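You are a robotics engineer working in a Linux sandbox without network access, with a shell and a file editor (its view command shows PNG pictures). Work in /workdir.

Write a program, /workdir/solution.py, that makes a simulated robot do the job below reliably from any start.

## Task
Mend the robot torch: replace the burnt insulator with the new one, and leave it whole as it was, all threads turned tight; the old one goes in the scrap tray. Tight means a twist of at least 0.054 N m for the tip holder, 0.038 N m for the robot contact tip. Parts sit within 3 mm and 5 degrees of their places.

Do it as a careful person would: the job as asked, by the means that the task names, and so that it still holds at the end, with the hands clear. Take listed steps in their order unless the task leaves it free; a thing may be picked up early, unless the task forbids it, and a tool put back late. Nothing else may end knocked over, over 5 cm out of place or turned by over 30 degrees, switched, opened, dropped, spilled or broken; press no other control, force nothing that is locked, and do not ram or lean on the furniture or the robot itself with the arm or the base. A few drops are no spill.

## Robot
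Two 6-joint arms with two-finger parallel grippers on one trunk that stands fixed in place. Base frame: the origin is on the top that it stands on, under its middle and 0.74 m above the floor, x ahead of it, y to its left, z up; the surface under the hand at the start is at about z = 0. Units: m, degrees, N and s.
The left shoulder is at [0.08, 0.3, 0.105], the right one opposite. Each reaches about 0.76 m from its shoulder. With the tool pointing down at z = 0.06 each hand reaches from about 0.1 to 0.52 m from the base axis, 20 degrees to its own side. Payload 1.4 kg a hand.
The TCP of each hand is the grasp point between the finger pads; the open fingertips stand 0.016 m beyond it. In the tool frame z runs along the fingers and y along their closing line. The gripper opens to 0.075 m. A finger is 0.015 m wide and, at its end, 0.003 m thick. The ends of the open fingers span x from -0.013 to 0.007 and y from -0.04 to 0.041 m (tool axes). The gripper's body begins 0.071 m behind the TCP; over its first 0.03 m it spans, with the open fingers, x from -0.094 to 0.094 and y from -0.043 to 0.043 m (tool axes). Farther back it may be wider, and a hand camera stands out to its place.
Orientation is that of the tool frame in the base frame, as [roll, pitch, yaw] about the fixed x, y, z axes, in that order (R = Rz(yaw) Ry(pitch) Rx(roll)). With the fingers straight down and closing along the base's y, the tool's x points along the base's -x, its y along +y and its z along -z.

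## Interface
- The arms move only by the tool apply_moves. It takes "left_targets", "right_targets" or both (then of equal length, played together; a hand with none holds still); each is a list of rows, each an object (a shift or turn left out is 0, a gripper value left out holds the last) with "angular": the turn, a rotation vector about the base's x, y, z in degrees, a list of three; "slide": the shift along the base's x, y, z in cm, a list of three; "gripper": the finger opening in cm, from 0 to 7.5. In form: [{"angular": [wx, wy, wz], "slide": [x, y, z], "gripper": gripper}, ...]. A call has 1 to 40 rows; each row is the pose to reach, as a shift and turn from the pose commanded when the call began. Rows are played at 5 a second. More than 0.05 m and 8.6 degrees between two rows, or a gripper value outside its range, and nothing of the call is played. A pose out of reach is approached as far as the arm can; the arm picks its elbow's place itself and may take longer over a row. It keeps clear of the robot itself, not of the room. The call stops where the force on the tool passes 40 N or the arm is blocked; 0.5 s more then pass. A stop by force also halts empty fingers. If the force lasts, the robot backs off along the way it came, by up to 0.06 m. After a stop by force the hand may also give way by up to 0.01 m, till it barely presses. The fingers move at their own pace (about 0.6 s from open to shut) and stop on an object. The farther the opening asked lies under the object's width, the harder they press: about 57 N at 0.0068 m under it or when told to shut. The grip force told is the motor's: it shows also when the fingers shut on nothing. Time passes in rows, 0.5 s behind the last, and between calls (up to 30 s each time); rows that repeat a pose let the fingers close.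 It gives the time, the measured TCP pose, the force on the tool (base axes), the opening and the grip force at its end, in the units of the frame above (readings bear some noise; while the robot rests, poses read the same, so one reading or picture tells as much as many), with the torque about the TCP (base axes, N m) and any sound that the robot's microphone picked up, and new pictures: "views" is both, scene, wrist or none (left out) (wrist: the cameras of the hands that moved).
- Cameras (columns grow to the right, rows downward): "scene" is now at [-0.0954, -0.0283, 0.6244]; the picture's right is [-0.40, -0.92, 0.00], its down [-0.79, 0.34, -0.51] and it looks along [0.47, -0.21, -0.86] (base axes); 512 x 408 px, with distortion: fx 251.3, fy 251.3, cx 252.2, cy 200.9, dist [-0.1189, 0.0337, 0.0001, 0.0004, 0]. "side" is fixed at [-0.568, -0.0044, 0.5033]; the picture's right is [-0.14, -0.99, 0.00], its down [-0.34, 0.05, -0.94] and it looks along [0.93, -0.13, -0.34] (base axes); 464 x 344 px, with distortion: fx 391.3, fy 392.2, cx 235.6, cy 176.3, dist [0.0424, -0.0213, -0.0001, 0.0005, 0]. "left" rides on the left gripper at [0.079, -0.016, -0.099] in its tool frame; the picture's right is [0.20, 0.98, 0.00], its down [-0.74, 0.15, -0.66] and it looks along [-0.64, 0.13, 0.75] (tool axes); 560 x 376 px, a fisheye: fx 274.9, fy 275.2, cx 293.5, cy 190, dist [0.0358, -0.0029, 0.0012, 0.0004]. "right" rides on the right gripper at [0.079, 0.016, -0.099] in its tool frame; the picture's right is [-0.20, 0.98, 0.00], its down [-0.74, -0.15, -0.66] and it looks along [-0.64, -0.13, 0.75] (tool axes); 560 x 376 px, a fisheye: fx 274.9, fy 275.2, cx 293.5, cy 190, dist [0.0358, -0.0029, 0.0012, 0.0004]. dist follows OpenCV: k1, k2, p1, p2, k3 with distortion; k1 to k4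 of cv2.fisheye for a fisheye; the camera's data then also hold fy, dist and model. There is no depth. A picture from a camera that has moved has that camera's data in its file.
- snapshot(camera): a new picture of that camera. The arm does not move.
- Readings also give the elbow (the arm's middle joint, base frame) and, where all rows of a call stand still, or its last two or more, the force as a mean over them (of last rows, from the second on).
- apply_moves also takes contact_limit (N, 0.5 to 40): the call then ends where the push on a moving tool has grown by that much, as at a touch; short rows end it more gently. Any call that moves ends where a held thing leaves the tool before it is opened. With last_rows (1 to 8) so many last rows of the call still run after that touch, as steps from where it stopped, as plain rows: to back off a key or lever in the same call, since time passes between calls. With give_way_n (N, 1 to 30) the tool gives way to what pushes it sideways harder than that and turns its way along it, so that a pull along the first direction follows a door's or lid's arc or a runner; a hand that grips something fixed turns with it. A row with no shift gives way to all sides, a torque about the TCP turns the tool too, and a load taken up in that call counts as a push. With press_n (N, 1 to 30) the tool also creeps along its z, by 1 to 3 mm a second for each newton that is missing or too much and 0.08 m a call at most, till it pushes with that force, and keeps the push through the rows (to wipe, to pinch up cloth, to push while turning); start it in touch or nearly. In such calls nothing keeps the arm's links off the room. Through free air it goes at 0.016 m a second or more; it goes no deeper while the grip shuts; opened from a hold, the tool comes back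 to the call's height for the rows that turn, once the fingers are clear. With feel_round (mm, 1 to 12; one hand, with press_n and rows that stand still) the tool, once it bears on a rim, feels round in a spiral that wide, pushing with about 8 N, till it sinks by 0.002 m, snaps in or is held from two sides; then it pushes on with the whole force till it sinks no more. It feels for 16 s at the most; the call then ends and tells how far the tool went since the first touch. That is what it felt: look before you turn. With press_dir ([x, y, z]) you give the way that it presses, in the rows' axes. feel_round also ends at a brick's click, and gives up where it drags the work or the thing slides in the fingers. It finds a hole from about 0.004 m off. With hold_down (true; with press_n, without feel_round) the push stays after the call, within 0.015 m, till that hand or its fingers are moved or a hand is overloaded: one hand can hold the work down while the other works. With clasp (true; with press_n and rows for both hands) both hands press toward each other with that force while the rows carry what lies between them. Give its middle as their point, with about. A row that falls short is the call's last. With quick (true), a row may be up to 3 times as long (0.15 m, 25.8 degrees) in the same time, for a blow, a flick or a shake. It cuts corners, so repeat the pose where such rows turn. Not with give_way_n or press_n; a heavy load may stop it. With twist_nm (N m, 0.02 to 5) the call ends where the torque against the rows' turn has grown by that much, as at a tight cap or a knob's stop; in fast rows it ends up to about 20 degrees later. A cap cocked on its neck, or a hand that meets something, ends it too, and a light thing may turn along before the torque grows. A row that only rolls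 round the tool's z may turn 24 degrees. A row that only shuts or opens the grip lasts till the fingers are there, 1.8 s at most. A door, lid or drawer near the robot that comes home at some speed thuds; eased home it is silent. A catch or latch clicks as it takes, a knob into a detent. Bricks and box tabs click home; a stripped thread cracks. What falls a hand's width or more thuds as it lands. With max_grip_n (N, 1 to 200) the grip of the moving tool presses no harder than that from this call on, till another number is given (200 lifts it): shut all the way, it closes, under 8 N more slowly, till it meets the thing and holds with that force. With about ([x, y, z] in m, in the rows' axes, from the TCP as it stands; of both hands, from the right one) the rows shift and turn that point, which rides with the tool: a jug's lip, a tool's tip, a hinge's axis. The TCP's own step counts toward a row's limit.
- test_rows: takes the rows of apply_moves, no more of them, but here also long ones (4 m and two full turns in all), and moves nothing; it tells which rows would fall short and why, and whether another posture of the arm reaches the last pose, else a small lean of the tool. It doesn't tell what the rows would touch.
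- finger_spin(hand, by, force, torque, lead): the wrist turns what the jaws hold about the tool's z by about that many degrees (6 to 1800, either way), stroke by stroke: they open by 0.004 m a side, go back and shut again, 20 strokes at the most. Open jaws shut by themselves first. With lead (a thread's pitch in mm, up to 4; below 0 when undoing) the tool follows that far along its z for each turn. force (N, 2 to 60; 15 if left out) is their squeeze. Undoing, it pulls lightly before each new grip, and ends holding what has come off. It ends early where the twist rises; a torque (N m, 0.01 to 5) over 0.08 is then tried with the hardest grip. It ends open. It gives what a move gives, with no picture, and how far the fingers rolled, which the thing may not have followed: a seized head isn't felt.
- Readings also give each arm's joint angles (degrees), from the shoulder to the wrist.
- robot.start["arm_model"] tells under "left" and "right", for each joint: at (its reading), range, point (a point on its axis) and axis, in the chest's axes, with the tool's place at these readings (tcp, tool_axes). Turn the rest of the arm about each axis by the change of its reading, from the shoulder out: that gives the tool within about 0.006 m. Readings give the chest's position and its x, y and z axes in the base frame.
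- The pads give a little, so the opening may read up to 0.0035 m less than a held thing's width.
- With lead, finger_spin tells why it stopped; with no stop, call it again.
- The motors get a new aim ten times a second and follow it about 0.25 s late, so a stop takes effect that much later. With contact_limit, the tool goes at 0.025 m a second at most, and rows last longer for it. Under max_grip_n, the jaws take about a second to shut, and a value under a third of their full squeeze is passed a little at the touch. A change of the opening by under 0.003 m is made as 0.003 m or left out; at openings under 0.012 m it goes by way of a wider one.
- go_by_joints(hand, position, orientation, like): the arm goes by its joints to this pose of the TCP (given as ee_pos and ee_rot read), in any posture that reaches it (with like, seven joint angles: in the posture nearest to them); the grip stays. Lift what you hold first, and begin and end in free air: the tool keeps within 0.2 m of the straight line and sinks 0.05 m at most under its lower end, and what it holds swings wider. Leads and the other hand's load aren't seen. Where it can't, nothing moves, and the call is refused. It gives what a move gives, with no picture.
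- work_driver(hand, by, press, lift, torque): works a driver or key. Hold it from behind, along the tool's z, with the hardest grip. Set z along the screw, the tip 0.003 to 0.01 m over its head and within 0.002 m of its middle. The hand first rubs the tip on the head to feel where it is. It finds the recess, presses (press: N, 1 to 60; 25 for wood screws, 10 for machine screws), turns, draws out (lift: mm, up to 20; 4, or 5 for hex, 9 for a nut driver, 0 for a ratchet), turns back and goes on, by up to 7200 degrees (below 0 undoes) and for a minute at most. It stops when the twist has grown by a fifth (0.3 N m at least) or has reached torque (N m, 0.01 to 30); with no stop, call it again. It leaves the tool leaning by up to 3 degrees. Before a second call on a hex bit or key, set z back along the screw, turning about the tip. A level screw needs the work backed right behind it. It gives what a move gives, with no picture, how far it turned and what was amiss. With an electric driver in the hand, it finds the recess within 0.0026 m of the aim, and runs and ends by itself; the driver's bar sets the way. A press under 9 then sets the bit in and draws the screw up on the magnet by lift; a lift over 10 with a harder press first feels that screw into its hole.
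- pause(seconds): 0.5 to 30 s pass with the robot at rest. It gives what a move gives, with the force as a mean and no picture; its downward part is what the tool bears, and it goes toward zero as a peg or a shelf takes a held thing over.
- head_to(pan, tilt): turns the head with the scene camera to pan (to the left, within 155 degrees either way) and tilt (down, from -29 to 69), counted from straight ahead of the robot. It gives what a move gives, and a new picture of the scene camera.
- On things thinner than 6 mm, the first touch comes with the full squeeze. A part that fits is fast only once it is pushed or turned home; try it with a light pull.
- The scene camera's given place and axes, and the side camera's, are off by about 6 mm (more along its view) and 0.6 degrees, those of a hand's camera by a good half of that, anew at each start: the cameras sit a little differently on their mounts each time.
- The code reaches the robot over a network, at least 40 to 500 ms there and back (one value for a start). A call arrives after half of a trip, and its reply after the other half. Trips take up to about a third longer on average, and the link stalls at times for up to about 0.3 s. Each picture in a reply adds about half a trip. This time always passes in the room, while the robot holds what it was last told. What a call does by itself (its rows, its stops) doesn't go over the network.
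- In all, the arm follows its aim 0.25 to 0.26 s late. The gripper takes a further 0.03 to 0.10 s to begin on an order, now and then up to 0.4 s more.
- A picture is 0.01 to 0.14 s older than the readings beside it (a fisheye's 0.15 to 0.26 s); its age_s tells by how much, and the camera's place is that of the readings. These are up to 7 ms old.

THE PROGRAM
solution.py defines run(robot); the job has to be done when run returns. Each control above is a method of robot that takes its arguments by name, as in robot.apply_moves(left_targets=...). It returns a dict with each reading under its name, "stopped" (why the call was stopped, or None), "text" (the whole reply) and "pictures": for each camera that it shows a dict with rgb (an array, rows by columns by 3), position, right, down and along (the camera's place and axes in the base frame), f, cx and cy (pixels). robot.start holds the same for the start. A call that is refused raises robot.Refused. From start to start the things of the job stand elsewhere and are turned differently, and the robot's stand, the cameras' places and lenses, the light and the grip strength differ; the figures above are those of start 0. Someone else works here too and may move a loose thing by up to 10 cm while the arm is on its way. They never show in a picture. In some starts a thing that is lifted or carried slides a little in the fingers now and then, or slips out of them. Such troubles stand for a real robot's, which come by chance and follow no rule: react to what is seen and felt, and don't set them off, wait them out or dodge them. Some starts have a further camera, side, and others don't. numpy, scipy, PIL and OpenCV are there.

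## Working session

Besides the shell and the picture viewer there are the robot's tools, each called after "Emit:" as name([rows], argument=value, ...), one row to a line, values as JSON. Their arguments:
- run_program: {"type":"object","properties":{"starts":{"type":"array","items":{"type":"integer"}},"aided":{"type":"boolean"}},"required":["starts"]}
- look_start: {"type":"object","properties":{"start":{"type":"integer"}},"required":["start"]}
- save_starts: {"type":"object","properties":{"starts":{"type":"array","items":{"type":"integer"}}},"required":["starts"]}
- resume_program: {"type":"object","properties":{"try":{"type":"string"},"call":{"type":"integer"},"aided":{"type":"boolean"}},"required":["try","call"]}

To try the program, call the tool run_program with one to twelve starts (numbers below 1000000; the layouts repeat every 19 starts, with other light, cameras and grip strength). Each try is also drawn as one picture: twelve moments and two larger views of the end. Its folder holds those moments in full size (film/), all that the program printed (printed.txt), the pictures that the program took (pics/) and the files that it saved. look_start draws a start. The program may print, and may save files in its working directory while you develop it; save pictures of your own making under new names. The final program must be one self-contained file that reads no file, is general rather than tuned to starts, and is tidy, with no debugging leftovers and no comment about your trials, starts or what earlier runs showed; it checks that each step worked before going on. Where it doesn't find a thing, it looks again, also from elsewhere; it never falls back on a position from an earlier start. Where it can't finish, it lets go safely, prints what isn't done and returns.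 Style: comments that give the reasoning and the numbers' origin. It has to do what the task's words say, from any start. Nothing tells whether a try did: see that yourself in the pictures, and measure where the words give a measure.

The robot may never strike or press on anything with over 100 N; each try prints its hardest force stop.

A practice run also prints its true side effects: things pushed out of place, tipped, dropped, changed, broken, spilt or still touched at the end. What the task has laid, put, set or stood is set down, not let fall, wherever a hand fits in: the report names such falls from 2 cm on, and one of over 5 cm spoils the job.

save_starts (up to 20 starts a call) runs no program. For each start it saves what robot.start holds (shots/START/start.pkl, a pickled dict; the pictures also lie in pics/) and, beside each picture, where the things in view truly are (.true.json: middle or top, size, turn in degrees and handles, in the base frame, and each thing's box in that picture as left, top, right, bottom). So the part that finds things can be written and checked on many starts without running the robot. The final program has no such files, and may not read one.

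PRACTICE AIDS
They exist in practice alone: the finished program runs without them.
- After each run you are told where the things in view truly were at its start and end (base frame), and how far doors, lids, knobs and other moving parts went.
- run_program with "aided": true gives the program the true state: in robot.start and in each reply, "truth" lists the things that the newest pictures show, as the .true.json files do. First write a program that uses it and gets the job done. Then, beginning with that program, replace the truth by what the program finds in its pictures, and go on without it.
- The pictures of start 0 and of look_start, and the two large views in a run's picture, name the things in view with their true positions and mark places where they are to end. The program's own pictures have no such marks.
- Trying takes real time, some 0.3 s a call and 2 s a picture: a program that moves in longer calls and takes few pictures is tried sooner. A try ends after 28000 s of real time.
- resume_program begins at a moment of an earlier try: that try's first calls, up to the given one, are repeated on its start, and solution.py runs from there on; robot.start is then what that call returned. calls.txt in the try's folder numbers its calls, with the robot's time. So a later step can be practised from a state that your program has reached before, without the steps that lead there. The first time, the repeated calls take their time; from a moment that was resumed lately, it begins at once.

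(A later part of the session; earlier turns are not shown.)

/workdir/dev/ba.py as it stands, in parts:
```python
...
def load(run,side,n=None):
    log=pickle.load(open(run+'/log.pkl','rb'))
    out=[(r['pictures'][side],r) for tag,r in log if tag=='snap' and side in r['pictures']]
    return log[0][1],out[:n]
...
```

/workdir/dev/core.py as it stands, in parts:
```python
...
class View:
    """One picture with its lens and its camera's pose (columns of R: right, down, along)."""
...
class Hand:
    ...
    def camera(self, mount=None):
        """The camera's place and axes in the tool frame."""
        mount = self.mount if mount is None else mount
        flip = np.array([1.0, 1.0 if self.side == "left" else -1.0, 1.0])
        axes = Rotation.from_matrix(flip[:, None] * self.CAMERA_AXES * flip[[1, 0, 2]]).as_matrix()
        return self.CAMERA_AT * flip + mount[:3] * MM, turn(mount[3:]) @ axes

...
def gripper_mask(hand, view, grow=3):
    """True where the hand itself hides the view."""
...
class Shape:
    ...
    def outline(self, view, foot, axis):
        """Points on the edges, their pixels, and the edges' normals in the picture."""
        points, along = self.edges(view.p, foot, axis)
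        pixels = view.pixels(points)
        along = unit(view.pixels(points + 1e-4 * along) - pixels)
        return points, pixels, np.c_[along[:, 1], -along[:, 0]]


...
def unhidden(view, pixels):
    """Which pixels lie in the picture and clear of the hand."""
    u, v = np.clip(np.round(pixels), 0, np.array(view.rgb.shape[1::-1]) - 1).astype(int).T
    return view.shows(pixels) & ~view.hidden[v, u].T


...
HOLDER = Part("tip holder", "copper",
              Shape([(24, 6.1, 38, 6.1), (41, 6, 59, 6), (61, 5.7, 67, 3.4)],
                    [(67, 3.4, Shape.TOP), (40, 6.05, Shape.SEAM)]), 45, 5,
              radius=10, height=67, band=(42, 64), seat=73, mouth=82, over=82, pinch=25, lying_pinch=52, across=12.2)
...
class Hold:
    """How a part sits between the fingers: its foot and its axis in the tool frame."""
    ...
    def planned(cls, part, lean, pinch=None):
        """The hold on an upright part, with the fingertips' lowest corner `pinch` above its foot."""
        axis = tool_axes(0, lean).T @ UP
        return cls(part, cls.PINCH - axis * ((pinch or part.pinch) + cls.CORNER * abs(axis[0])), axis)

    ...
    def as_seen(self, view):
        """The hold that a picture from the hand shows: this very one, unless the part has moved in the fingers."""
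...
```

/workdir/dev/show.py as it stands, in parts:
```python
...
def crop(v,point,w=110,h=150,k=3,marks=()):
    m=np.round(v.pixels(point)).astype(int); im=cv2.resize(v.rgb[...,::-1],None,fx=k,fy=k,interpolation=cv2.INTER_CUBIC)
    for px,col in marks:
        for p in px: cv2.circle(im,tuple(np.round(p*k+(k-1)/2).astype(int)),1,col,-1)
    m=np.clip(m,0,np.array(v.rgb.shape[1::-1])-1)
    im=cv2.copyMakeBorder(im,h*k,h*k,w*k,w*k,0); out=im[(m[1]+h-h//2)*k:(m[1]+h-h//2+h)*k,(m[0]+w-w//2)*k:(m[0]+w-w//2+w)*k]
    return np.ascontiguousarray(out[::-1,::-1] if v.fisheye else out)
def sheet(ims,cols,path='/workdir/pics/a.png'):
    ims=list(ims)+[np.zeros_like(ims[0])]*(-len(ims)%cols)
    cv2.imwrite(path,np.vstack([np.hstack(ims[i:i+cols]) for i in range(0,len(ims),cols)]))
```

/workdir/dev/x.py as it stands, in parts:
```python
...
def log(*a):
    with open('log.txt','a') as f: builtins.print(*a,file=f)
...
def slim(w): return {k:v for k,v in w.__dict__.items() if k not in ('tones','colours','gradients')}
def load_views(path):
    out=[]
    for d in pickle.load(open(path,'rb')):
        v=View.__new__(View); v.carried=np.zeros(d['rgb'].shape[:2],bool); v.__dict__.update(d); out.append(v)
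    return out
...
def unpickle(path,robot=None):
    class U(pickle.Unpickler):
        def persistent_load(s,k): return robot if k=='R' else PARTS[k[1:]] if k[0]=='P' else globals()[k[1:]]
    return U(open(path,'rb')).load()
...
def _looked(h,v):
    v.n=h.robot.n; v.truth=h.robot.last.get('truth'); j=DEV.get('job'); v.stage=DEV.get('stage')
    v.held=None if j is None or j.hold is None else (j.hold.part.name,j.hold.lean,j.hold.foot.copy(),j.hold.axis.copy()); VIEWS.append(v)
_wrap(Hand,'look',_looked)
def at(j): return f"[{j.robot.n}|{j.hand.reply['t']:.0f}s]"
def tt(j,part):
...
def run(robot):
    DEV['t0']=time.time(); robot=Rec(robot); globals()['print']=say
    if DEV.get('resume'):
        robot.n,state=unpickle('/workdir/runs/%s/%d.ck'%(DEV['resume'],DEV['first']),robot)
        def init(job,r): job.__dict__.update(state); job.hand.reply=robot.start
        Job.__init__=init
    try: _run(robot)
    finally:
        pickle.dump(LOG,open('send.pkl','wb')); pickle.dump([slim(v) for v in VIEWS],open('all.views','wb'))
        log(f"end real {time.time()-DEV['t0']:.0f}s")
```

```bash
cd /workdir; free -m; ls runs | tail -14; for s in 8 10 4512 123457; do echo == $s; ls runs/023_start$s | tr '\n' ' '; tail -5 runs/023_start$s/log.txt; tail -3 runs/023_start$s/printed.txt; done; dmesg 2>/dev/null | tail -5; cat /sys/fs/cgroup/memory.max /sys/fs/cgroup/memory.events 2>/dev/null
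```

```text
               total        used        free      shared  buff/cache   available
Mem:            3984         375        3114          13         720        3609
Swap:              0           0           0
021_start0
022_start0
023_start0
023_start10
023_start12
023_start123457
023_start13
023_start17
023_start23456
023_start3307
023_start4512
023_start7013
023_start8
023_start8888
== 8
1.ck 2.ck 3.ck 4.ck 5.ck calls.txt film film.png log.txt pics printed.txt solution.py   [134|298s] let go at [143.87 136.68   4.  ] r=0.18
5 fit the new insulator (call 136, real 472s)
  [140|310s] inspect new insulator at [276.81 235.44   6.  ] -> foot [277.5  234.63   0.  ] axis [-0.  0.  1.] share 0.93 *[0.28, 0.241, 0.006] y-105.0 t0
  [147|327s] grip new insulator w=18.6 lean 38.0 tilt 0 yaw -47 at [278.75 235.31   0.49]
  [149|329s] hold new insulator d=[-0.45 -0.03 -1.1 ] a=[0.13 1.41] s=0.75 *[0.281, 0.241, 0.027] y-105.0 t0
== 10
1.ck 2.ck 3.ck 4.ck 5.ck log.txt pics printed.txt solution.py   [150|352s] hold new insulator d=[-0.7  -0.01  1.09] a=[-0.18 -0.71] s=0.66 | wide d=[-0.28  0.13 -0.06] a=[-0.16  2.69] s=0.77 *[0.267, -0.252, 0.029] y-152.0 t0
  [152|358s] hold new insulator d=[-0.5  -0.01  0.97] a=[-0.46 -0.44] s=0.43 | wide d=[ 1.27  0.11 -2.08] a=[-0.24  4.55] s=0.68 CHANGED *[0.335, -0.217, 0.096] y167.0 t1
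>>> Trying again: the new insulator has slid in the fingers.
  [154|362s] hold new insulator d=[-0.18  0.02  0.32] a=[-0.12  0.49] s=0.68 | wide d=[-1.86  0.09  2.55] a=[-0.25 -1.32] s=0.77 *[0.336, -0.215, 0.095] y167.0 t5
  [160|373s] hold new insulator d=[-0.43  0.01  0.81] a=[0.03 4.13] s=0.76 *[0.336, -0.217, 0.089] y166.0 t1
Trying again: the new insulator has slid in the fingers.
== 4512
1.ck 2.ck 3.ck 4.ck 5.ck 6.ck 7.ck 8.ck log.txt pics printed.txt solution.py   [233|600s] twist True lags [1.  0.6 1.5 1.9 1.6 2.  3.  0.4]
  [236|605s] seat tip holder dz=0.3 share 0.75 *[0.299, -0.182, 0.093] y134.0 t0
7 tighten the contact tip (call 236, real 1437s)
  [242|617s] twist True lags [0.5 0.6 0.8 0.5 0.2 0.1 1.2 0. ]
8 fit the diffuser (call 243, real 1453s)
Trying again: the hand was held up on its way.
Trying again: the diffuser left the fingers.
== 123457
1.ck 2.ck 3.ck log.txt pics printed.txt solution.py   [126|299s] let go at [320.27  78.8    0.  ] r=0.34
>>> Trying again: the tip holder is not standing.
  [132|312s] inspect tip holder at [320.27  78.8   53.  ] -> foot [338.52  78.24   8.02] axis [-0.98  0.21 -0.04] share 0.85 *[0.308, 0.08, 0.008] y80.0 t94
  [136|322s] inspect diffuser at [332.36 222.83  16.75] -> no *[0.36, 0.128, 0.009] y-161.0 t0
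  [142|339s] inspect diffuser at [336.53 223.98   9.5 ] -> no *[0.36, 0.128, 0.009] y-161.0 t0
Trying again: the tip holder has slid in the fingers.
Trying again: the tip holder is not standing.
```

```bash
cd /workdir; cut -c1-200 runs/023_start12/log.txt | grep -v '^  *self\|^  *return' | head -150
```

```text
0 find the torch and the parts (call 0, real 0s)
  [27|52s] offset [ 0.    0.46 -1.04  3.34 -0.    1.92] mount [-1.94 -1.24  4.05 -0.04  0.16 -0.27] torch [372.95 273.5    0.  ] [0.384, 0.267, 0.095] cloud 165
1 take off the nozzle (call 27, real 88s)
  [31|66s] grip nozzle w=26.2 lean 10.1 tilt 0 yaw -0 at [372.91 273.1   48.  ]
    ![32] t=68.8 ['heard: pop']
  [34|73s] hold nozzle d=[-0.6   0.01 -0.52] a=[ 0.11 -1.14] s=0.86 *[0.385, 0.267, 0.191] y-135.0 t0
  [36|79s] hold nozzle d=[-0.65  0.02 -0.49] a=[ 0.11 -1.13] s=0.91 *[0.228, 0.266, 0.083] y-91.0 t1
  [39|84s] hold nozzle d=[-0.57 -0.02 -0.51] a=[ 0.14 -1.08] s=0.86 *[0.249, 0.282, 0.051] y-90.0 t1
  [41|88s] let go at [237.62 288.85   0.  ] r=0.18
2 take off the diffuser (call 43, real 149s)
  [47|102s] grip diffuser w=18.7 lean 6.1 tilt 0 yaw -0 at [372.9  273.09  94.  ]
  [50|107s] hold diffuser d=[-0.95  0.03 -0.15] a=[-0.3  -1.47] s=0.83 *[0.385, 0.267, 0.157] y-136.0 t0
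  [52|113s] hold diffuser d=[-1.14 -0.11  0.04] a=[-0.38 -1.33] s=0.80 *[0.35, 0.139, 0.05] y-159.0 t0
  [55|119s] hold diffuser d=[-1.04 -0.07 -0.06] a=[-0.13 -1.18] s=0.83 *[0.371, 0.128, 0.017] y-160.0 t0
  [58|124s] let go at [359.26 131.92   0.  ] r=0.35
3 unscrew the tip holder (call 60, real 205s)
  [102|266s] grip tip holder w=11.2 lean -4.9 tilt 0 yaw -0 at [373.02 274.14  77.  ]
  [105|270s] hold tip holder d=[0.05 0.04 0.5 ] a=[ 0.73 -0.43] s=0.62 | wide d=[0.64 0.1  0.96] a=[1.58 2.12] s=0.69 *[0.385, 0.266, 0.108] y44.0 t0
  [109|281s] inspect diffuser at [359.57 131.51   9.  ] -> foot [359.27 131.31   0.  ] axis [-0.  0.  1.] share 0.90 *[0.37, 0.127, 0.009] y-160.0 t0
  [111|286s] hold tip holder d=[0.   0.05 0.55] a=[ 0.73 -0.84] s=0.71 | wide d=[ 0.32  0.08 -0.79] a=[ 0.   -2.64] s=0.71 *[0.373, 0.125, 0.051] y20.0 t0
  [120|302s] let go at [360.62 129.97   9.36] r=0.35
  [120|302s] pecks 1: (0.9 0.1 1.4) dz=0.4
4 put the burnt insulator in the tray (call 122, real 471s)
  [126|314s] grip burnt insulator w=18.7 lean -4.8 tilt 0 yaw 0 at [372.87 272.76  70.  ]
  [129|319s] hold burnt insulator d=[0.05 0.11 1.51] a=[ 0.54 -1.59] s=0.84 *[0.385, 0.268, 0.096] y-135.0 t0
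  [133|331s] hold burnt insulator d=[-0.14  0.17  1.68] a=[ 0.01 -2.74] s=0.84 *[0.128, 0.096, 0.054] y156.0 t1
  [135|336s] hold burnt insulator d=[-0.08  0.12  1.46] a=[-0.33 -1.61] s=0.76 *[0.128, 0.101, 0.013] y157.0 t1
  [137|340s] let go at [114.75 102.76   4.  ] r=0.21
5 fit the new insulator (call 139, real 658s)
  [143|387s] inspect new insulator at [321.51 411.18   6.  ] -> foot [323.87 413.68   0.  ] axis [-0. -0.  1.] share 0.92 *[0.334, 0.405, 0.006] y-100.0 t0
  [147|397s] grip new insulator w=19.0 lean 5.8 tilt 0 yaw -0 at [323.37 414.66   0.11]
  [149|400s] hold new insulator d=[-0.52  0.    0.41] a=[ 0.67 -0.87] s=0.64 | wide d=[-2.07  0.37  2.14] a=[ 0.08 -2.72] s=0.78 *[0.334, 0.406, 0.028] y-102.0 t1
  [151|406s] hold new insulator d=[-0.58 -0.01  0.33] a=[ 0.17 -1.93] s=0.82 *[0.385, 0.266, 0.099] y-129.0 t0
  [157|418s] hold new insulator d=[-0.73  0.01  0.54] a=[ 0.08 -0.66] s=0.80 *[0.38, 0.267, 0.09] y-130.0 t1
  [166|435s] let go at [372.98 273.79  69.7 ] r=0.32
  [166|435s] pecks 2: (-1.9 0.3 5.1) (-0.3 0.2 0.2) dz=-0.3
  [168|439s] seat new insulator dz=0.0 share 0.72 *[0.384, 0.267, 0.076] y-130.0 t0
6 screw in the tip holder (call 168, real 1169s)
  [172|449s] inspect tip holder at [359.54 130.76  62.  ] -> foot [359.76 129.12   9.  ] axis [ 0. -0.  1.] share 0.80 *[0.372, 0.125, 0.029] y17.0 t0
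  [178|463s] grip tip holder w=11.6 lean -5.2 tilt 0 yaw -0 at [359.5  130.97   8.9 ]
  [180|466s] hold tip holder d=[-0.45  0.02 -1.14] a=[ 0.92 -0.84] s=0.65 | wide d=[-7.56 -0.08 -6.18] a=[ -0.19 -29.66] s=0.81 *[0.373, 0.125, 0.047] y17.0 t0
  [182|473s] hold tip holder d=[-0.45  0.03 -1.22] a=[ 0.99 -0.8 ] s=0.65 | wide d=[-7.9  -0.18 -3.99] a=[  0.18 -26.11] s=0.67 *[0.388, 0.271, 0.111] y42.0 t1
  [190|488s] hold tip holder d=[-0.45  0.03 -1.13] a=[ 0.88 -0.78] s=0.65 | wide d=[-8.08 -0.21 -4.05] a=[  0.82 -26.67] s=0.73 *[0.386, 0.266, 0.106] y41.0 t1
  [195|499s] let go at [371.07 273.33  77.11] r=0.32
  [195|499s] pecks 2: (0.9 -0.3 5.4) (-1.9 -0.3 0.8) dz=0.1
  [197|502s] seat tip holder dz=1.3 share 0.82 *[0.384, 0.267, 0.097] y41.0 t0
    ![222] t=626.7 ['stopped in row 25 (left hand): the torque grew by the amount asked; the commanded pose is now the measured one']
  [231|712s] twist True lags [1.1 0.6 1.5 1.7 2.  1.7 2.7 0.3]
  [234|718s] seat tip holder dz=-0.3 share 0.79 *[0.384, 0.267, 0.093] y41.0 t0
7 tighten the contact tip (call 234, real 1962s)
  [241|732s] twist True lags [0.5 0.5 0.5 0.1 0.  1.1 1.2 0.1]
8 fit the diffuser (call 242, real 1984s)
  [246|747s] inspect diffuser at [359.27 131.31   9.  ] -> no *[0.425, 0.075, 0.009] y-148.0 t0
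  [252|763s] inspect diffuser at [413.87  80.79   9.5 ] -> foot [413.24  79.24   0.  ] axis [-0.  0.  1.] share 0.94 *[0.425, 0.075, 0.009] y-148.0 t0
  [259|778s] grip diffuser w=19.0 lean 10.1 tilt 0 yaw 0 at [414.14  79.11   0.01]
  [261|782s] hold diffuser d=[-0.52  0.11  0.84] a=[-0.45 -1.6 ] s=0.86 *[0.425, 0.075, 0.026] y-148.0 t1
  [263|789s] hold diffuser d=[0.09 0.19 0.94] a=[-0.38 -1.39] s=0.80 *[0.384, 0.268, 0.157] y-108.0 t0
  [272|808s] let go at [374.49 273.48  94.3 ] r=0.32
  [272|808s] pecks 1: (0.5 0.1 0.3) dz=0.3
  [274|811s] seat diffuser dz=-0.0 share 0.56 *[0.383, 0.267, 0.103] y-108.0 t0
9 push on the nozzle (call 274, real 2077s)
  [278|826s] inspect nozzle at [239.07 289.76  44.  ] -> foot [238.23 290.29   0.  ] axis [ 0. -0.  1.] share 0.98 *[0.249, 0.282, 0.047] y-90.0 t0
  [284|844s] grip nozzle w=26.2 lean 24.1 tilt 0 yaw -46 at [238.64 288.56   1.44]
  [286|847s] hold nozzle d=[-0.51 -0.11  0.38] a=[ 0.42 -0.38] s=0.66 | wide d=[ 7.73 -0.43 18.69] a=[ 1.34 -0.12] s=0.94 CHANGED *[0.247, 0.283, 0.048] y-96.0 t1
>>> Trying again: the nozzle has slid in the fingers.
    ![287] t=859.7 ['stopped in row 39 (left hand): the held thing left the tool; the commanded pose is now the measured one']
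>>> Trying again: the nozzle left the fingers.
  [291|878s] inspect nozzle at [244.71 330.99  44.  ] -> foot [248.22 313.33  13.27] axis [ 0.19 -0.98  0.  ] share 0.91 *[0.268, 0.259, 0.014] y11.0 t90
  [295|897s] grip nozzle w=26.5 lean 24.9 tilt 90 yaw -65 at [249.12 309.8   14.69]
  [297|900s] hold nozzle d=[ 0.12  0.22 -0.76] a=[-0.26  0.53] s=0.81 *[0.267, 0.259, 0.034] y11.0 t90
  [299|907s] hold nozzle d=[ 0.98  0.   -0.96] a=[-0.1   0.03] s=0.87 *[0.313, 0.377, 0.037] y108.0 t91
>>> Trying again: the place for the nozzle is taken.
  [301|912s] hold nozzle d=[ 0.97  0.07 -0.88] a=[-0.11 -0.  ] s=0.88 *[0.304, 0.413, 0.039] y102.0 t90
>>> Trying again: the place for the nozzle is taken.
    ![302] t=914.9 ['stopped in row 8 (left hand): the held thing left the tool; the commanded pose is now the measured one']
>>> Trying again: the nozzle left the fingers.
  [306|925s] inspect nozzle at [234.46 437.37  44.  ] -> foot [232.06 438.25  14.58] axis [ 0.83  0.56 -0.02] share 0.94 *[0.282, 0.454, 0.014] y124.0 t90
  [310|940s] grip nozzle w=25.8 lean 62.2 tilt 3 yaw -2 at [229.74 436.94  14.47]
  [312|943s] hold nozzle d=[-0.11 -0.01  0.18] a=[-0.02  0.54] s=0.94 *[0.285, 0.457, 0.028] y124.0 t90
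>>> Trying again: there is no clear way for the hand.
>>> Trying again: there is no clear way for the hand.
>>> Trying again: there is no clear way for the hand.
>>> Trying again: there is no clear way for the hand.
>>> Trying again: there is no clear way for the hand.
>>> Trying again: there is no clear way for the hand.
>>> Trying again: there is no clear way for the hand.
>>> Trying again: there is no clear way for the hand.
>>> Trying again: there is no clear way for the hand.
Traceback (most recent call last):
  File "solution.py", line 1908, in g
  File "solution.py", line 1785, in <lambda>
  File "solution.py", line 1773, in shift
<run_path>.Trouble: the nozzle kept going astray

>>> Stopped: the nozzle kept going astray. Not done: push on the nozzle.
>>> While letting go: there is no clear way for the hand.
>>> While letting go: there is no clear way for the hand.
>>> While letting go: there is no clear way for the hand.
end real 2248s
```

```bash
cd /workdir; for s in 4512 123457; do echo "== $s"; cut -c1-190 runs/023_start$s/log.txt | sed -n '/^3 unscrew/,$p' | grep -v '^  *self\|^  *return' | tail -42; cat runs/023_start$s/printed.txt; done
```

```text
== 4512
3 unscrew the tip holder (call 76, real 224s)
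  [118|271s] grip tip holder w=11.3 lean -4.9 tilt 0 yaw -0 at [ 300.96 -195.95   77.  ]
  [121|275s] hold tip holder d=[-0.23 -0.02  0.41] a=[-0.47 -1.29] s=0.70 | wide d=[-2.33 -0.06  3.46] a=[-0.55 -0.47] s=0.74 *[0.3, -0.182, 0.109] y135.0 t0
  [125|285s] inspect diffuser at [ 374.8  -349.89    9.  ] -> foot [ 374.9  -351.47    0.  ] axis [-0. -0.  1.] share 0.90 *[0.373, -0.334, 0.009] y-97.0 t0
  [127|288s] hold tip holder d=[-0.14 -0.02  0.45] a=[-0.62 -0.97] s=0.68 | wide d=[-2.24 -0.08  3.44] a=[-0.64 -0.32] s=0.74 *[0.373, -0.336, 0.052] y102.0 t0
  [134|299s] let go at [ 377.43 -352.28    8.53] r=0.32
  [134|299s] pecks 1: (0.6 -0.6 0.3) dz=-0.5
4 put the burnt insulator in the tray (call 136, real 468s)
  [140|310s] grip burnt insulator w=18.8 lean 5.9 tilt 0 yaw -0 at [ 301.08 -196.2    70.  ]
  [143|314s] hold burnt insulator d=[-0.35 -0.01  0.78] a=[-0.63 -1.68] s=0.52 | wide d=[-2.6  -0.43  2.98] a=[-0.56 -7.47] s=0.64 *[0.298, -0.182, 0.096] y-46.0 t1
  [147|323s] hold burnt insulator d=[-0.25  0.07  0.82] a=[-0.52 -1.43] s=0.60 | wide d=[-1.37 -0.15  1.97] a=[-0.09 -3.1 ] s=0.67 *[0.441, -0.438, 0.053] y-93.0 t1
  [149|328s] hold burnt insulator d=[-0.54  0.03  1.02] a=[-0.6  -1.26] s=0.60 | wide d=[-2.29 -0.33  2.92] a=[-0.15 -4.13] s=0.71 *[0.441, -0.438, 0.016] y-93.0 t0
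  [152|333s] let go at [ 441.75 -455.71    4.  ] r=0.41
5 fit the new insulator (call 154, real 644s)
  [159|383s] inspect new insulator at [ 239.4  -338.95    6.  ] -> foot [ 239.17 -336.      0.  ] axis [-0. -0.  1.] share 0.92 *[0.237, -0.32, 0.006] y92.0 t0
  [164|399s] grip new insulator w=18.8 lean -5.0 tilt 0 yaw -0 at [ 237.89 -336.28    0.55]
  [166|402s] hold new insulator d=[-0.62 -0.05  0.97] a=[-0.12 -2.05] s=0.89 *[0.236, -0.32, 0.029] y91.0 t0
  [168|407s] hold new insulator d=[-0.49 -0.08  0.93] a=[-0.06 -1.98] s=0.87 *[0.3, -0.179, 0.099] y125.0 t0
  [177|422s] let go at [ 300.68 -196.23   69.55] r=0.26
  [177|422s] pecks 1: (-1.2 0.1 -0.1) dz=-0.4
  [179|425s] seat new insulator dz=-2.4 share 0.69 *[0.299, -0.182, 0.076] y125.0 t0
6 screw in the tip holder (call 179, real 1145s)
  [183|435s] inspect tip holder at [ 374.98 -351.68   62.  ] -> foot [ 376.61 -351.71    9.  ] axis [-0.  0.  1.] share 0.87 *[0.375, -0.335, 0.029] y102.0 t0
  [188|445s] grip tip holder w=11.3 lean -5.0 tilt 0 yaw -0 at [ 375.34 -350.2     8.8 ]
  [190|447s] hold tip holder d=[-0.76 -0.06 -1.12] a=[-0.28 -1.82] s=0.75 *[0.375, -0.334, 0.047] y101.0 t0
  [192|453s] hold tip holder d=[-0.68 -0.03 -1.08] a=[-0.41 -1.55] s=0.68 | wide d=[-6.37 -0.5  16.43] a=[-3.67 19.71] s=0.76 *[0.301, -0.179, 0.11] y135.0 t0
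  [197|462s] let go at [ 299.71 -196.66   77.32] r=0.26
  [197|462s] pecks 1: (-1.5 0.0 0.9) dz=0.3
  [199|465s] seat tip holder dz=1.6 share 0.87 *[0.299, -0.182, 0.097] y135.0 t0
    ![224] t=583.1 ['stopped in row 26 (right hand): the torque grew by the amount asked; the commanded pose is now the measured one']
  [233|600s] twist True lags [1.  0.6 1.5 1.9 1.6 2.  3.  0.4]
  [236|605s] seat tip holder dz=0.3 share 0.75 *[0.299, -0.182, 0.093] y134.0 t0
7 tighten the contact tip (call 236, real 1437s)
  [242|617s] twist True lags [0.5 0.6 0.8 0.5 0.2 0.1 1.2 0. ]
8 fit the diffuser (call 243, real 1453s)
Trying again: the hand was held up on its way.
Trying again: the diffuser left the fingers.
== 123457
3 unscrew the tip holder (call 62, real 198s)
  [109|264s] grip tip holder w=11.2 lean 5.9 tilt 0 yaw 0 at [395.04 271.84  77.  ]
  [112|269s] hold tip holder d=[0.09 0.01 0.04] a=[ 0.33 -0.03] s=0.36 | wide d=[ 9.23 -0.02 -0.31] a=[ 0.27 36.69] s=0.67 CHANGED *[0.382, 0.267, 0.108] y42.0 t0
>>> Trying again: the tip holder has slid in the fingers.
  [116|280s] inspect diffuser at [371.84 131.81   9.  ] -> foot [338.73 216.48  16.49] axis [-0.71  0.71  0.03] share 0.47 *[0.36, 0.128, 0.009] y-161.0 t0
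  [118|285s] hold tip holder d=[ 0.    0.07 -0.11] a=[ 0.42 -0.19] s=0.56 | wide d=[-3.3   0.32 -0.24] a=[  0.83 -28.65] s=0.69 *[0.292, 0.083, 0.063] y42.0 t39
  [121|290s] hold tip holder d=[ 0.    0.08 -0.17] a=[ 0.42 -0.21] s=0.53 | wide d=[-3.83  0.2  -0.65] a=[  0.64 -31.38] s=0.67 *[0.318, 0.078, 0.031] y43.0 t40
  [126|299s] let go at [320.27  78.8    0.  ] r=0.34
>>> Trying again: the tip holder is not standing.
  [132|312s] inspect tip holder at [320.27  78.8   53.  ] -> foot [338.52  78.24   8.02] axis [-0.98  0.21 -0.04] share 0.85 *[0.308, 0.08, 0.008] y80.0 t94
  [136|322s] inspect diffuser at [332.36 222.83  16.75] -> no *[0.36, 0.128, 0.009] y-161.0 t0
  [142|339s] inspect diffuser at [336.53 223.98   9.5 ] -> no *[0.36, 0.128, 0.009] y-161.0 t0
Trying again: the tip holder has slid in the fingers.
Trying again: the tip holder is not standing.
```

```bash
cd /workdir; for s in 17 3307 10; do echo "== $s"; grep -B1 -A3 CHANGED runs/023_start$s/log.txt | cut -c1-190; done; echo == 13;  sed -n '/^6 screw/,/^7 /p' runs/023_start13/log.txt | cut -c1-190
```

```text
== 17
    ![33] t=69.7 ['heard: pop']
  [34|71s] hold nozzle d=[ 0.17  0.09 -0.48] a=[0.53 1.67] s=0.50 | wide d=[ 4.54 -0.   15.74] a=[-0.62  1.49] s=0.94 CHANGED *[0.334, -0.217, 0.175] y-45.0 t2
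>>> Trying again: the nozzle has slid in the fingers.
  [36|81s] hold nozzle d=[ 0.53  0.13 -0.63] a=[ 0.02 -0.63] s=0.94 *[0.2, -0.21, 0.086] y21.0 t0
  [39|86s] hold nozzle d=[ 0.18  0.1  -0.22] a=[ 0.04 -0.28] s=0.94 *[0.203, -0.183, 0.05] y20.0 t0
--
  [261|813s] grip nozzle w=26.5 lean 13.8 tilt 0 yaw 46 at [ 202.66 -180.18    0.69]
  [263|817s] hold nozzle d=[-0.12 -0.06 -0.86] a=[ 0.37 -1.23] s=0.50 | wide d=[ 5.15 -0.09 20.29] a=[ 0.09 -0.04] s=0.89 CHANGED *[0.202, -0.184, 0.047] y17.0 t0
>>> Trying again: the nozzle has slid in the fingers.
  [265|828s] hold nozzle d=[0.05 0.13 0.07] a=[-0.22  0.02] s=0.94 *[0.282, -0.343, 0.086] y-80.0 t1
  [268|833s] hold nozzle d=[0.03 0.11 0.24] a=[-0.26  0.14] s=0.94 *[0.307, -0.349, 0.05] y-80.0 t1
--
  [282|863s] grip nozzle w=26.4 lean 14.0 tilt 0 yaw 45 at [ 305.41 -349.24    0.76]
  [284|868s] hold nozzle d=[ 0.   -0.04 -1.32] a=[ 0.18 -0.06] s=0.53 | wide d=[ 3.63 -0.12 19.03] a=[-1.11  2.03] s=0.88 CHANGED *[0.304, -0.349, 0.05] y-77.0 t1
>>> Trying again: the nozzle has slid in the fingers.
  [286|877s] hold nozzle d=[ 1.65  0.29 -1.74] a=[ 0.03 -1.41] s=0.94 *[0.199, -0.21, 0.087] y-29.0 t2
  [289|882s] hold nozzle d=[ 1.42  0.27 -1.5 ] a=[ 0.04 -1.2 ] s=0.93 *[0.202, -0.186, 0.053] y-28.0 t2
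== 3307
    ![32] t=55.3 ['heard: pop']
  [34|59s] hold nozzle d=[-0.89 -0.06 -0.21] a=[ 0.18 -4.54] s=0.87 CHANGED *[0.387, 0.266, 0.19] y-139.0 t3
>>> Trying again: the nozzle has slid in the fingers.
  [36|64s] hold nozzle d=[-0.04 -0.04  0.1 ] a=[-0.05 -0.21] s=0.91 *[0.296, 0.378, 0.083] y-115.0 t0
  [39|68s] hold nozzle d=[-0.18  0.01  0.28] a=[-0.08 -0.  ] s=0.89 *[0.32, 0.386, 0.05] y-115.0 t0
== 10
  [150|352s] hold new insulator d=[-0.7  -0.01  1.09] a=[-0.18 -0.71] s=0.66 | wide d=[-0.28  0.13 -0.06] a=[-0.16  2.69] s=0.77 *[0.267, -0.252, 0.029] y-152.0 t0
  [152|358s] hold new insulator d=[-0.5  -0.01  0.97] a=[-0.46 -0.44] s=0.43 | wide d=[ 1.27  0.11 -2.08] a=[-0.24  4.55] s=0.68 CHANGED *[0.335, -0.217, 0.096] y167.0 t1
>>> Trying again: the new insulator has slid in the fingers.
  [154|362s] hold new insulator d=[-0.18  0.02  0.32] a=[-0.12  0.49] s=0.68 | wide d=[-1.86  0.09  2.55] a=[-0.25 -1.32] s=0.77 *[0.336, -0.215, 0.095] y167.0 t5
  [160|373s] hold new insulator d=[-0.43  0.01  0.81] a=[0.03 4.13] s=0.76 *[0.336, -0.217, 0.089] y166.0 t1
== 13
6 screw in the tip holder (call 194, real 1206s)
  [198|443s] inspect tip holder at [ 375.53 -102.97   62.  ] -> foot [ 376.61 -102.58    9.  ] axis [-0. -0.  1.] share 0.87 *[0.366, -0.099, 0.029] y-164.0 t0
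  [207|460s] grip tip holder w=11.5 lean 5.7 tilt 0 yaw -30 at [ 376.45 -103.77    9.  ]
  [209|463s] hold tip holder d=[-0.46 -0.02 -0.03] a=[-0.54 -0.59] s=0.62 | wide d=[-2.87 -0.02  1.57] a=[-0.56 -1.99] s=0.71 *[0.366, -0.1, 0.048] y-164.0 t0
  [211|468s] hold tip holder d=[ 0.4  -0.01 -0.13] a=[-0.4   0.32] s=0.56 | wide d=[-2.22  0.01 -0.58] a=[-0.07 -4.81] s=0.69 *[0.231, -0.109, 0.112] y-119.0 t1
  [218|480s] let go at [ 238.37 -115.08   77.01] r=0.25
  [218|480s] pecks 1: (-0.1 0.2 0.6) dz=0.0
  [220|484s] seat tip holder dz=3.1 share 0.75 *[0.228, -0.111, 0.097] y-117.0 t0
  [276|624s] seat tip holder dz=-0.1 share 0.76 *[0.228, -0.111, 0.095] y-101.0 t0
>>> Trying again: the tip holder did not come tight on its seat.
  [321|859s] grip tip holder w=11.5 lean -5.1 tilt 0 yaw -0 at [ 238.5  -115.35   77.  ]
  [324|864s] hold tip holder d=[ 0.09 -0.01  1.15] a=[-0.59 -0.95] s=0.72 *[0.23, -0.11, 0.109] y80.0 t0
  [326|867s] hold tip holder d=[ 0.09 -0.02  1.15] a=[-0.63 -0.91] s=0.72 *[0.228, -0.11, 0.111] y80.0 t0
  [337|884s] let go at [ 239.16 -114.88   77.32] r=0.25
  [337|884s] pecks 1: (0.4 0.0 1.7) dz=0.3
  [339|887s] seat tip holder dz=1.0 share 0.76 *[0.228, -0.111, 0.097] y80.0 t0
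    ![364] t=1002.2 ['stopped in row 25 (right hand): the torque grew by the amount asked; the commanded pose is now the measured one']
  [374|1020s] twist True lags [0.5 1.4 1.3 1.3 1.5 1.7 2.8 0.4]
  [377|1025s] seat tip holder dz=-0.3 share 0.72 *[0.228, -0.111, 0.093] y80.0 t0
7 tighten the contact tip (call 377, real 2400s)
```

```bash
cd /workdir; cat dev/show.py; sed -n '/^1 take/,/^3 /p' runs/023_start4512/log.txt | cut -c1-190; ls runs/023_start123457/pics | tr '\n' ' '
```

```text
import sys; sys.path.insert(0,'/workdir/dev')
exec(open('/workdir/dev/core.py').read()); exec(open('/workdir/dev/x.py').read())
def crop(v,point,w=110,h=150,k=3,marks=()):
    m=np.round(v.pixels(point)).astype(int); im=cv2.resize(v.rgb[...,::-1],None,fx=k,fy=k,interpolation=cv2.INTER_CUBIC)
    for px,col in marks:
        for p in px: cv2.circle(im,tuple(np.round(p*k+(k-1)/2).astype(int)),1,col,-1)
    m=np.clip(m,0,np.array(v.rgb.shape[1::-1])-1)
    im=cv2.copyMakeBorder(im,h*k,h*k,w*k,w*k,0); out=im[(m[1]+h-h//2)*k:(m[1]+h-h//2+h)*k,(m[0]+w-w//2)*k:(m[0]+w-w//2+w)*k]
    return np.ascontiguousarray(out[::-1,::-1] if v.fisheye else out)
def sheet(ims,cols,path='/workdir/pics/a.png'):
    ims=list(ims)+[np.zeros_like(ims[0])]*(-len(ims)%cols)
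    cv2.imwrite(path,np.vstack([np.hstack(ims[i:i+cols]) for i in range(0,len(ims),cols)]))
1 take off the nozzle (call 27, real 74s)
  [31|55s] grip nozzle w=26.2 lean 9.9 tilt 0 yaw 0 at [ 300.68 -195.4    48.  ]
    ![32] t=57.8 ['heard: pop']
  [34|62s] hold nozzle d=[-0.45 -0.11 -0.21] a=[ 0.13 -0.54] s=0.84 *[0.299, -0.182, 0.191] y-45.0 t0
  [36|67s] hold nozzle d=[-0.52 -0.09 -0.22] a=[ 0.18 -0.55] s=0.88 *[0.161, -0.151, 0.085] y-16.0 t1
  [39|72s] hold nozzle d=[-0.38 -0.02  2.31] a=[ 0.   -1.84] s=0.89 *[0.178, -0.129, 0.048] y-18.0 t2
  [41|75s] let go at [ 178.85 -141.5     0.  ] r=0.21
2 take off the diffuser (call 43, real 130s)
  [48|88s] grip diffuser w=18.8 lean 5.9 tilt 0 yaw -0 at [ 301.1  -196.24   94.  ]
  [51|93s] hold diffuser d=[-0.87 -0.02  0.48] a=[-0.58 -1.55] s=0.79 *[0.299, -0.182, 0.155] y-46.0 t0
    ![52] t=97.1 ['stopped in row 19 (right hand): the held thing left the tool; the commanded pose is now the measured one']
>>> Trying again: the hand was held up on its way.
>>> Trying again: the diffuser left the fingers.
  [58|114s] inspect diffuser at [ 350.62 -354.32    9.  ] -> foot [ 348.11 -356.62    0.  ] axis [-0.  0.  1.] share 0.91 *[0.346, -0.34, 0.009] y-69.0 t0
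  [64|124s] grip diffuser w=19.0 lean 6.1 tilt 0 yaw 0 at [ 348.26 -356.06   -0.25]
  [66|126s] hold diffuser d=[-0.92 -0.09  0.37] a=[ 0.   -1.77] s=0.82 *[0.347, -0.34, 0.03] y-69.0 t0
  [68|130s] hold diffuser d=[-0.87  0.01  0.6 ] a=[-0.18 -1.  ] s=0.75 *[0.354, -0.318, 0.05] y-97.0 t0
  [71|134s] hold diffuser d=[-0.97 -0.09  0.49] a=[ 0.11 -1.43] s=0.89 *[0.373, -0.334, 0.016] y-97.0 t0
  [74|139s] let go at [ 375.33 -349.85    0.  ] r=0.31
3 unscrew the tip holder (call 76, real 224s)
000_left.json 000_left.png 000_right.json 000_right.png 000_scene.json 000_scene.png 000_side.json 000_side.png 004_left.json 004_left.png 006_left.json 006_left.png 009_left.json 009_left.png 010_scene.json 010_scene.png 012_left.json 012_left.png 015_left.json 015_left.png 017_left.json 017_left.png 020_left.json 020_left.png 022_left.json 022_left.png 025_left.json 025_left.png 026_scene.json 026_scene.png 028_left.json 028_left.png 031_left.json 031_left.png 033_left.json 033_left.png 047_left.json 047_left.png 050_left.json 050_left.png 053_left.json 053_left.png 059_left.json 059_left.png 068_left.json 068_left.png 071_left.json 071_left.png 074_left.json 074_left.png 079_left.json 079_left.png 142_left.json 142_left.png 144_left.json 144_left.png 146_left.json 146_left.png 149_left.json 149_left.png 152_left.json 152_left.png 160_left.json 160_left.png 162_left.json 162_left.png 164_left.json 164_left.png 167_left.json 167_left.png 169_left.json 169_left.png 171_left.json 171_left.png 173_left.json 173_left.png 176_left.json 176_left.png 178_left.json 178_left.png 180_left.json 180_left.png 
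```

```bash
cd /workdir; python3 - <<'E'
import cv2,numpy as np
ims=[]
for n in (142,144,146,149,152,160):
    im=cv2.imread(f'runs/023_start123457/pics/{n}_left.png')[::-1,::-1]
    ims.append(im)
cv2.imwrite('pics/a.png',np.vstack([np.hstack(ims[i:i+3]) for i in (0,3)]))
E
grep -n . runs/023_start13/calls.txt | sed -n 1,3p | cut -c1-200
```

```text
1:1 2.0 s apply_moves
2:2 4.5 s apply_moves
3:3 5.3 s apply_moves
```

View /workdir/pics/a.png

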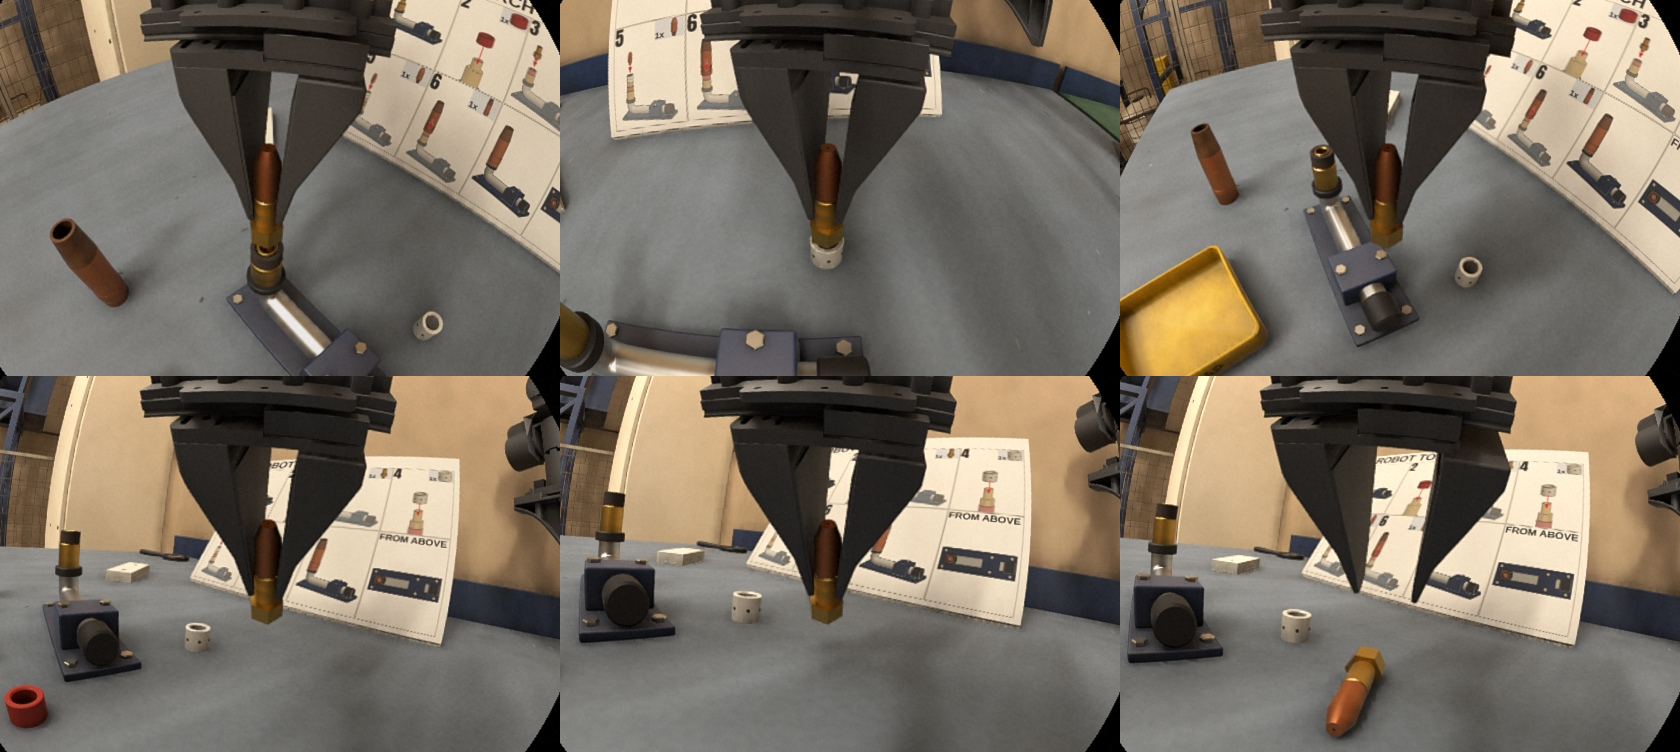

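```bash
cd /workdir
python3 - <<'E'
import re
s=open('dev/x.py').read()
s=s.replace("(j.hold.part.name,j.hold.lean,j.hold.foot.copy(),j.hold.axis.copy()); VIEWS.append(v)","(j.hold.part.name,j.hold.lean,j.hold.foot.copy(),j.hold.axis.copy())\n    d=slim(v); d['hidden']=np.packbits(d['hidden']); d.pop('carried',None)\n    with open('all.views','ab') as f: pickle.dump(d,f)")
s=s.replace("; pickle.dump([slim(v) for v in VIEWS],open('all.views','wb'))","")
s=s.replace("""    for d in pickle.load(open(path,'rb')):
""","""    ds=[]
    with open(path,'rb') as f:
        while f.peek(1):
            d=pickle.load(f); ds+=d if isinstance(d,list) else [d]
    for d in ds:
        if d['hidden'].ndim==1: d['hidden']=np.unpackbits(d['hidden']).reshape(d['rgb'].shape[:2])>0
""")
s=s.replace("""log(f"end real {time.time()-DEV['t0']:.0f}s")""","""import resource; log(f"end real {time.time()-DEV['t0']:.0f}s cpu {time.process_time():.0f}s mem {resource.getrusage(0).ru_maxrss//1024}MB")""")
open('dev/x.py','w').write(s)
E
cat > dev/t31.py <<'E'
exec(open('/workdir/dev/show.py').read())
import json
n,st=unpickle('runs/023_start123457/3.ck')
hand=st['hand']
def from_pic(path):
    j=json.load(open(path+'.json')); j['rgb']=cv2.imread(path+'.png')[...,::-1].copy(); return View(j)
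v=from_pic('runs/023_start123457/pics/142_left')
at,axes=hand.camera(); v.tool_R=v.R@axes.T; v.tool_p=v.p-v.tool_R@at; v.width=0.0112; v.hidden=gripper_mask(hand,v,1)
h=Hold.planned(HOLDER,5.9); v.held=('tip holder',5.9,h.foot,h.axis); v.n=112; v.truth=None; v.stage=3
pickle.dump([slim(v)],open('runs/023_start123457/all.views','wb'))
ims=[]
def show(v,hs):
    marks=[]
    for (foot,axis),col in zip(hs,[(0,255,0),(255,0,255)]):
        _,px,_=HOLDER.shape.outline(v,v.tool_p+v.tool_R@foot,v.tool_R@axis); marks.append((px[unhidden(v,px)],col))
    return crop(v,v.tool_p+v.tool_R@Hold.PINCH-0.012*v.tool_R[:,2],70,150,4,marks)
r=h.as_seen(v); print(r.foot-h.foot, r.axis)
ims.append(show(v,[(h.foot,h.axis),(r.foot,r.axis)]))
for s in (12,13,17,0,7013):
    vs=[v for v in load_views(f'runs/023_start{s}/all.views') if v.held and v.held[0]=='tip holder']
    v=vs[3 if len(vs)>3 else 0]; ims.append(show(v,[(v.held[2],v.held[3])]))
sheet(ims,6)
E
python3 dev/t31.py
```

```text
[0. 0. 0.] [-0.1   0.   -0.99]
```

View /workdir/pics/a.png

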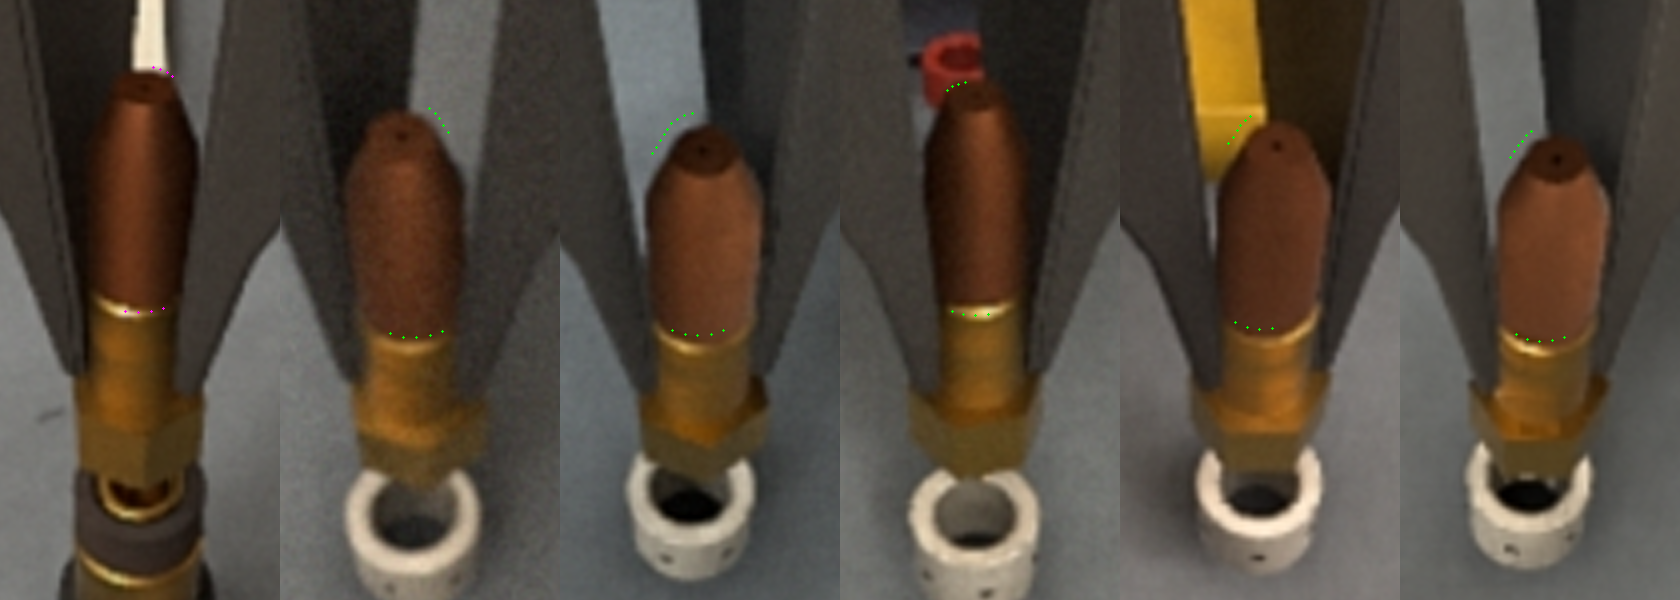

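```bash
cd /workdir; sed -n 1,60p src/c_calib.py
```

```text
# ---------------------------------------------------------------- calibration

# A finger's outline as the hand's camera sees it, in mm: tool x, y beyond half the opening, tool z.
# Corners 0-2 run up its outer edge, 3-5 up its inner one; triangulated from pictures at several openings.
FINGER = np.array([[5.73, 2.89, 14.83], [5.79, 7.56, -11.74], [5.99, 22.27, -47.61],
                   [5.22, 0.49, 16.71], [-6.54, -0.38, 14.19], [-54.07, 2.40, -38.47]]) * MM
FINGER_EDGES = [(0, 1, 8), (1, 2, 14), (4, 3, 3), (5, 4, 20), (3, 0, 1)]  # from, to, samples
# The hull of a finger with the rail behind it, a little generous, for masking it in pictures.
FINGER_HULL = np.array([[6.5, 0, 17], [6.5, 3.5, 17], [-7.5, 0, 17], [-7.5, 3.5, 17], [7, 0, -55], [7, 27, -55],
                        [-68, 0, -55], [-68, 27, -55], [-68, 0, -75], [0, 0, -75], [0, 30, -75]]) * MM


def finger_outline(hand, view, mount):
    """Pixels along both fingers' outlines, and their outward normals."""
    points, ahead = [], []
    for side in (-1, 1):
        corners = FINGER * [1, side, 1] + [0, side * view.width / 2, 0]
        for a, b, count in FINGER_EDGES:
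            points.append(np.linspace(corners[a], corners[b], count + 2)[1:-1])
            ahead.append(points[-1] + side * 1e-3 * (corners[b] - corners[a]))
    at, axes = hand.camera(mount)
    pixels, further = (view.lens((np.vstack(x) - at) @ axes) for x in (points, ahead))
    along = unit(further - pixels)
    return pixels, np.c_[along[:, 1], -along[:, 0]]


def gripper_mask(hand, view, grow=3):
    """True where the hand itself hides the view."""
    at, axes = hand.camera()
    mask = np.zeros(view.rgb.shape[:2], np.uint8)
    rail = np.array([[x, y, z] for x in (-0.085, 0.0) for y in np.linspace(-0.055, 0.055, 7) for z in (-0.058, -0.1)])
    for body in [FINGER_HULL * [1, s, 1] + [0, s * view.width / 2, 0] for s in (-1, 1)] + [rail]:
        pixels = view.lens((body - at) @ axes)
        cv2.fillConvexPoly(mask, cv2.convexHull(np.round(pixels).astype(np.int32)), 1)
    return cv2.dilate(mask, np.ones((2 * grow + 1, 2 * grow + 1))) > 0


def grey_of(view):
    return cv2.GaussianBlur(view.rgb.astype(np.float32).mean(2), (0, 0), 0.7)


def guess_mount(hand, views):
    """The camera's shift on its mount, by trying all within 10 mm: dark fingers on a lighter ground."""
    shifts = np.stack(np.meshgrid(*[np.arange(-10, 10.1, 0.8)] * 3), -1).reshape(-1, 3)
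    score = np.zeros(len(shifts))
    for view in views:
        level = np.log(grey_of(view) + 8)
        gx, gy = cv2.Sobel(level, cv2.CV_32F, 1, 0) / 8, cv2.Sobel(level, cv2.CV_32F, 0, 1) / 8
        normals = finger_outline(hand, view, np.zeros(6))[1]
        pixels, J = slopes(lambda s: finger_outline(hand, view, np.r_[s, 0, 0, 0])[0], np.zeros(3), 1.0)
        u, v = np.round(pixels + np.einsum("ndk,ck->cnd", J, shifts)).astype(int).transpose(2, 0, 1)
        u, v = np.clip(u, 0, level.shape[1] - 1), np.clip(v, 0, level.shape[0] - 1)
        score += np.clip(gx[v, u] * normals[:, 0] + gy[v, u] * normals[:, 1], -0.02, 0.1).mean(1)
    return np.r_[shifts[score.argmax()], 0, 0, 0]


def finger_edges(hand, view, mount, reach):
    """The fingers' edges as found near their expected place: pixels, normals, and which are sound."""
```

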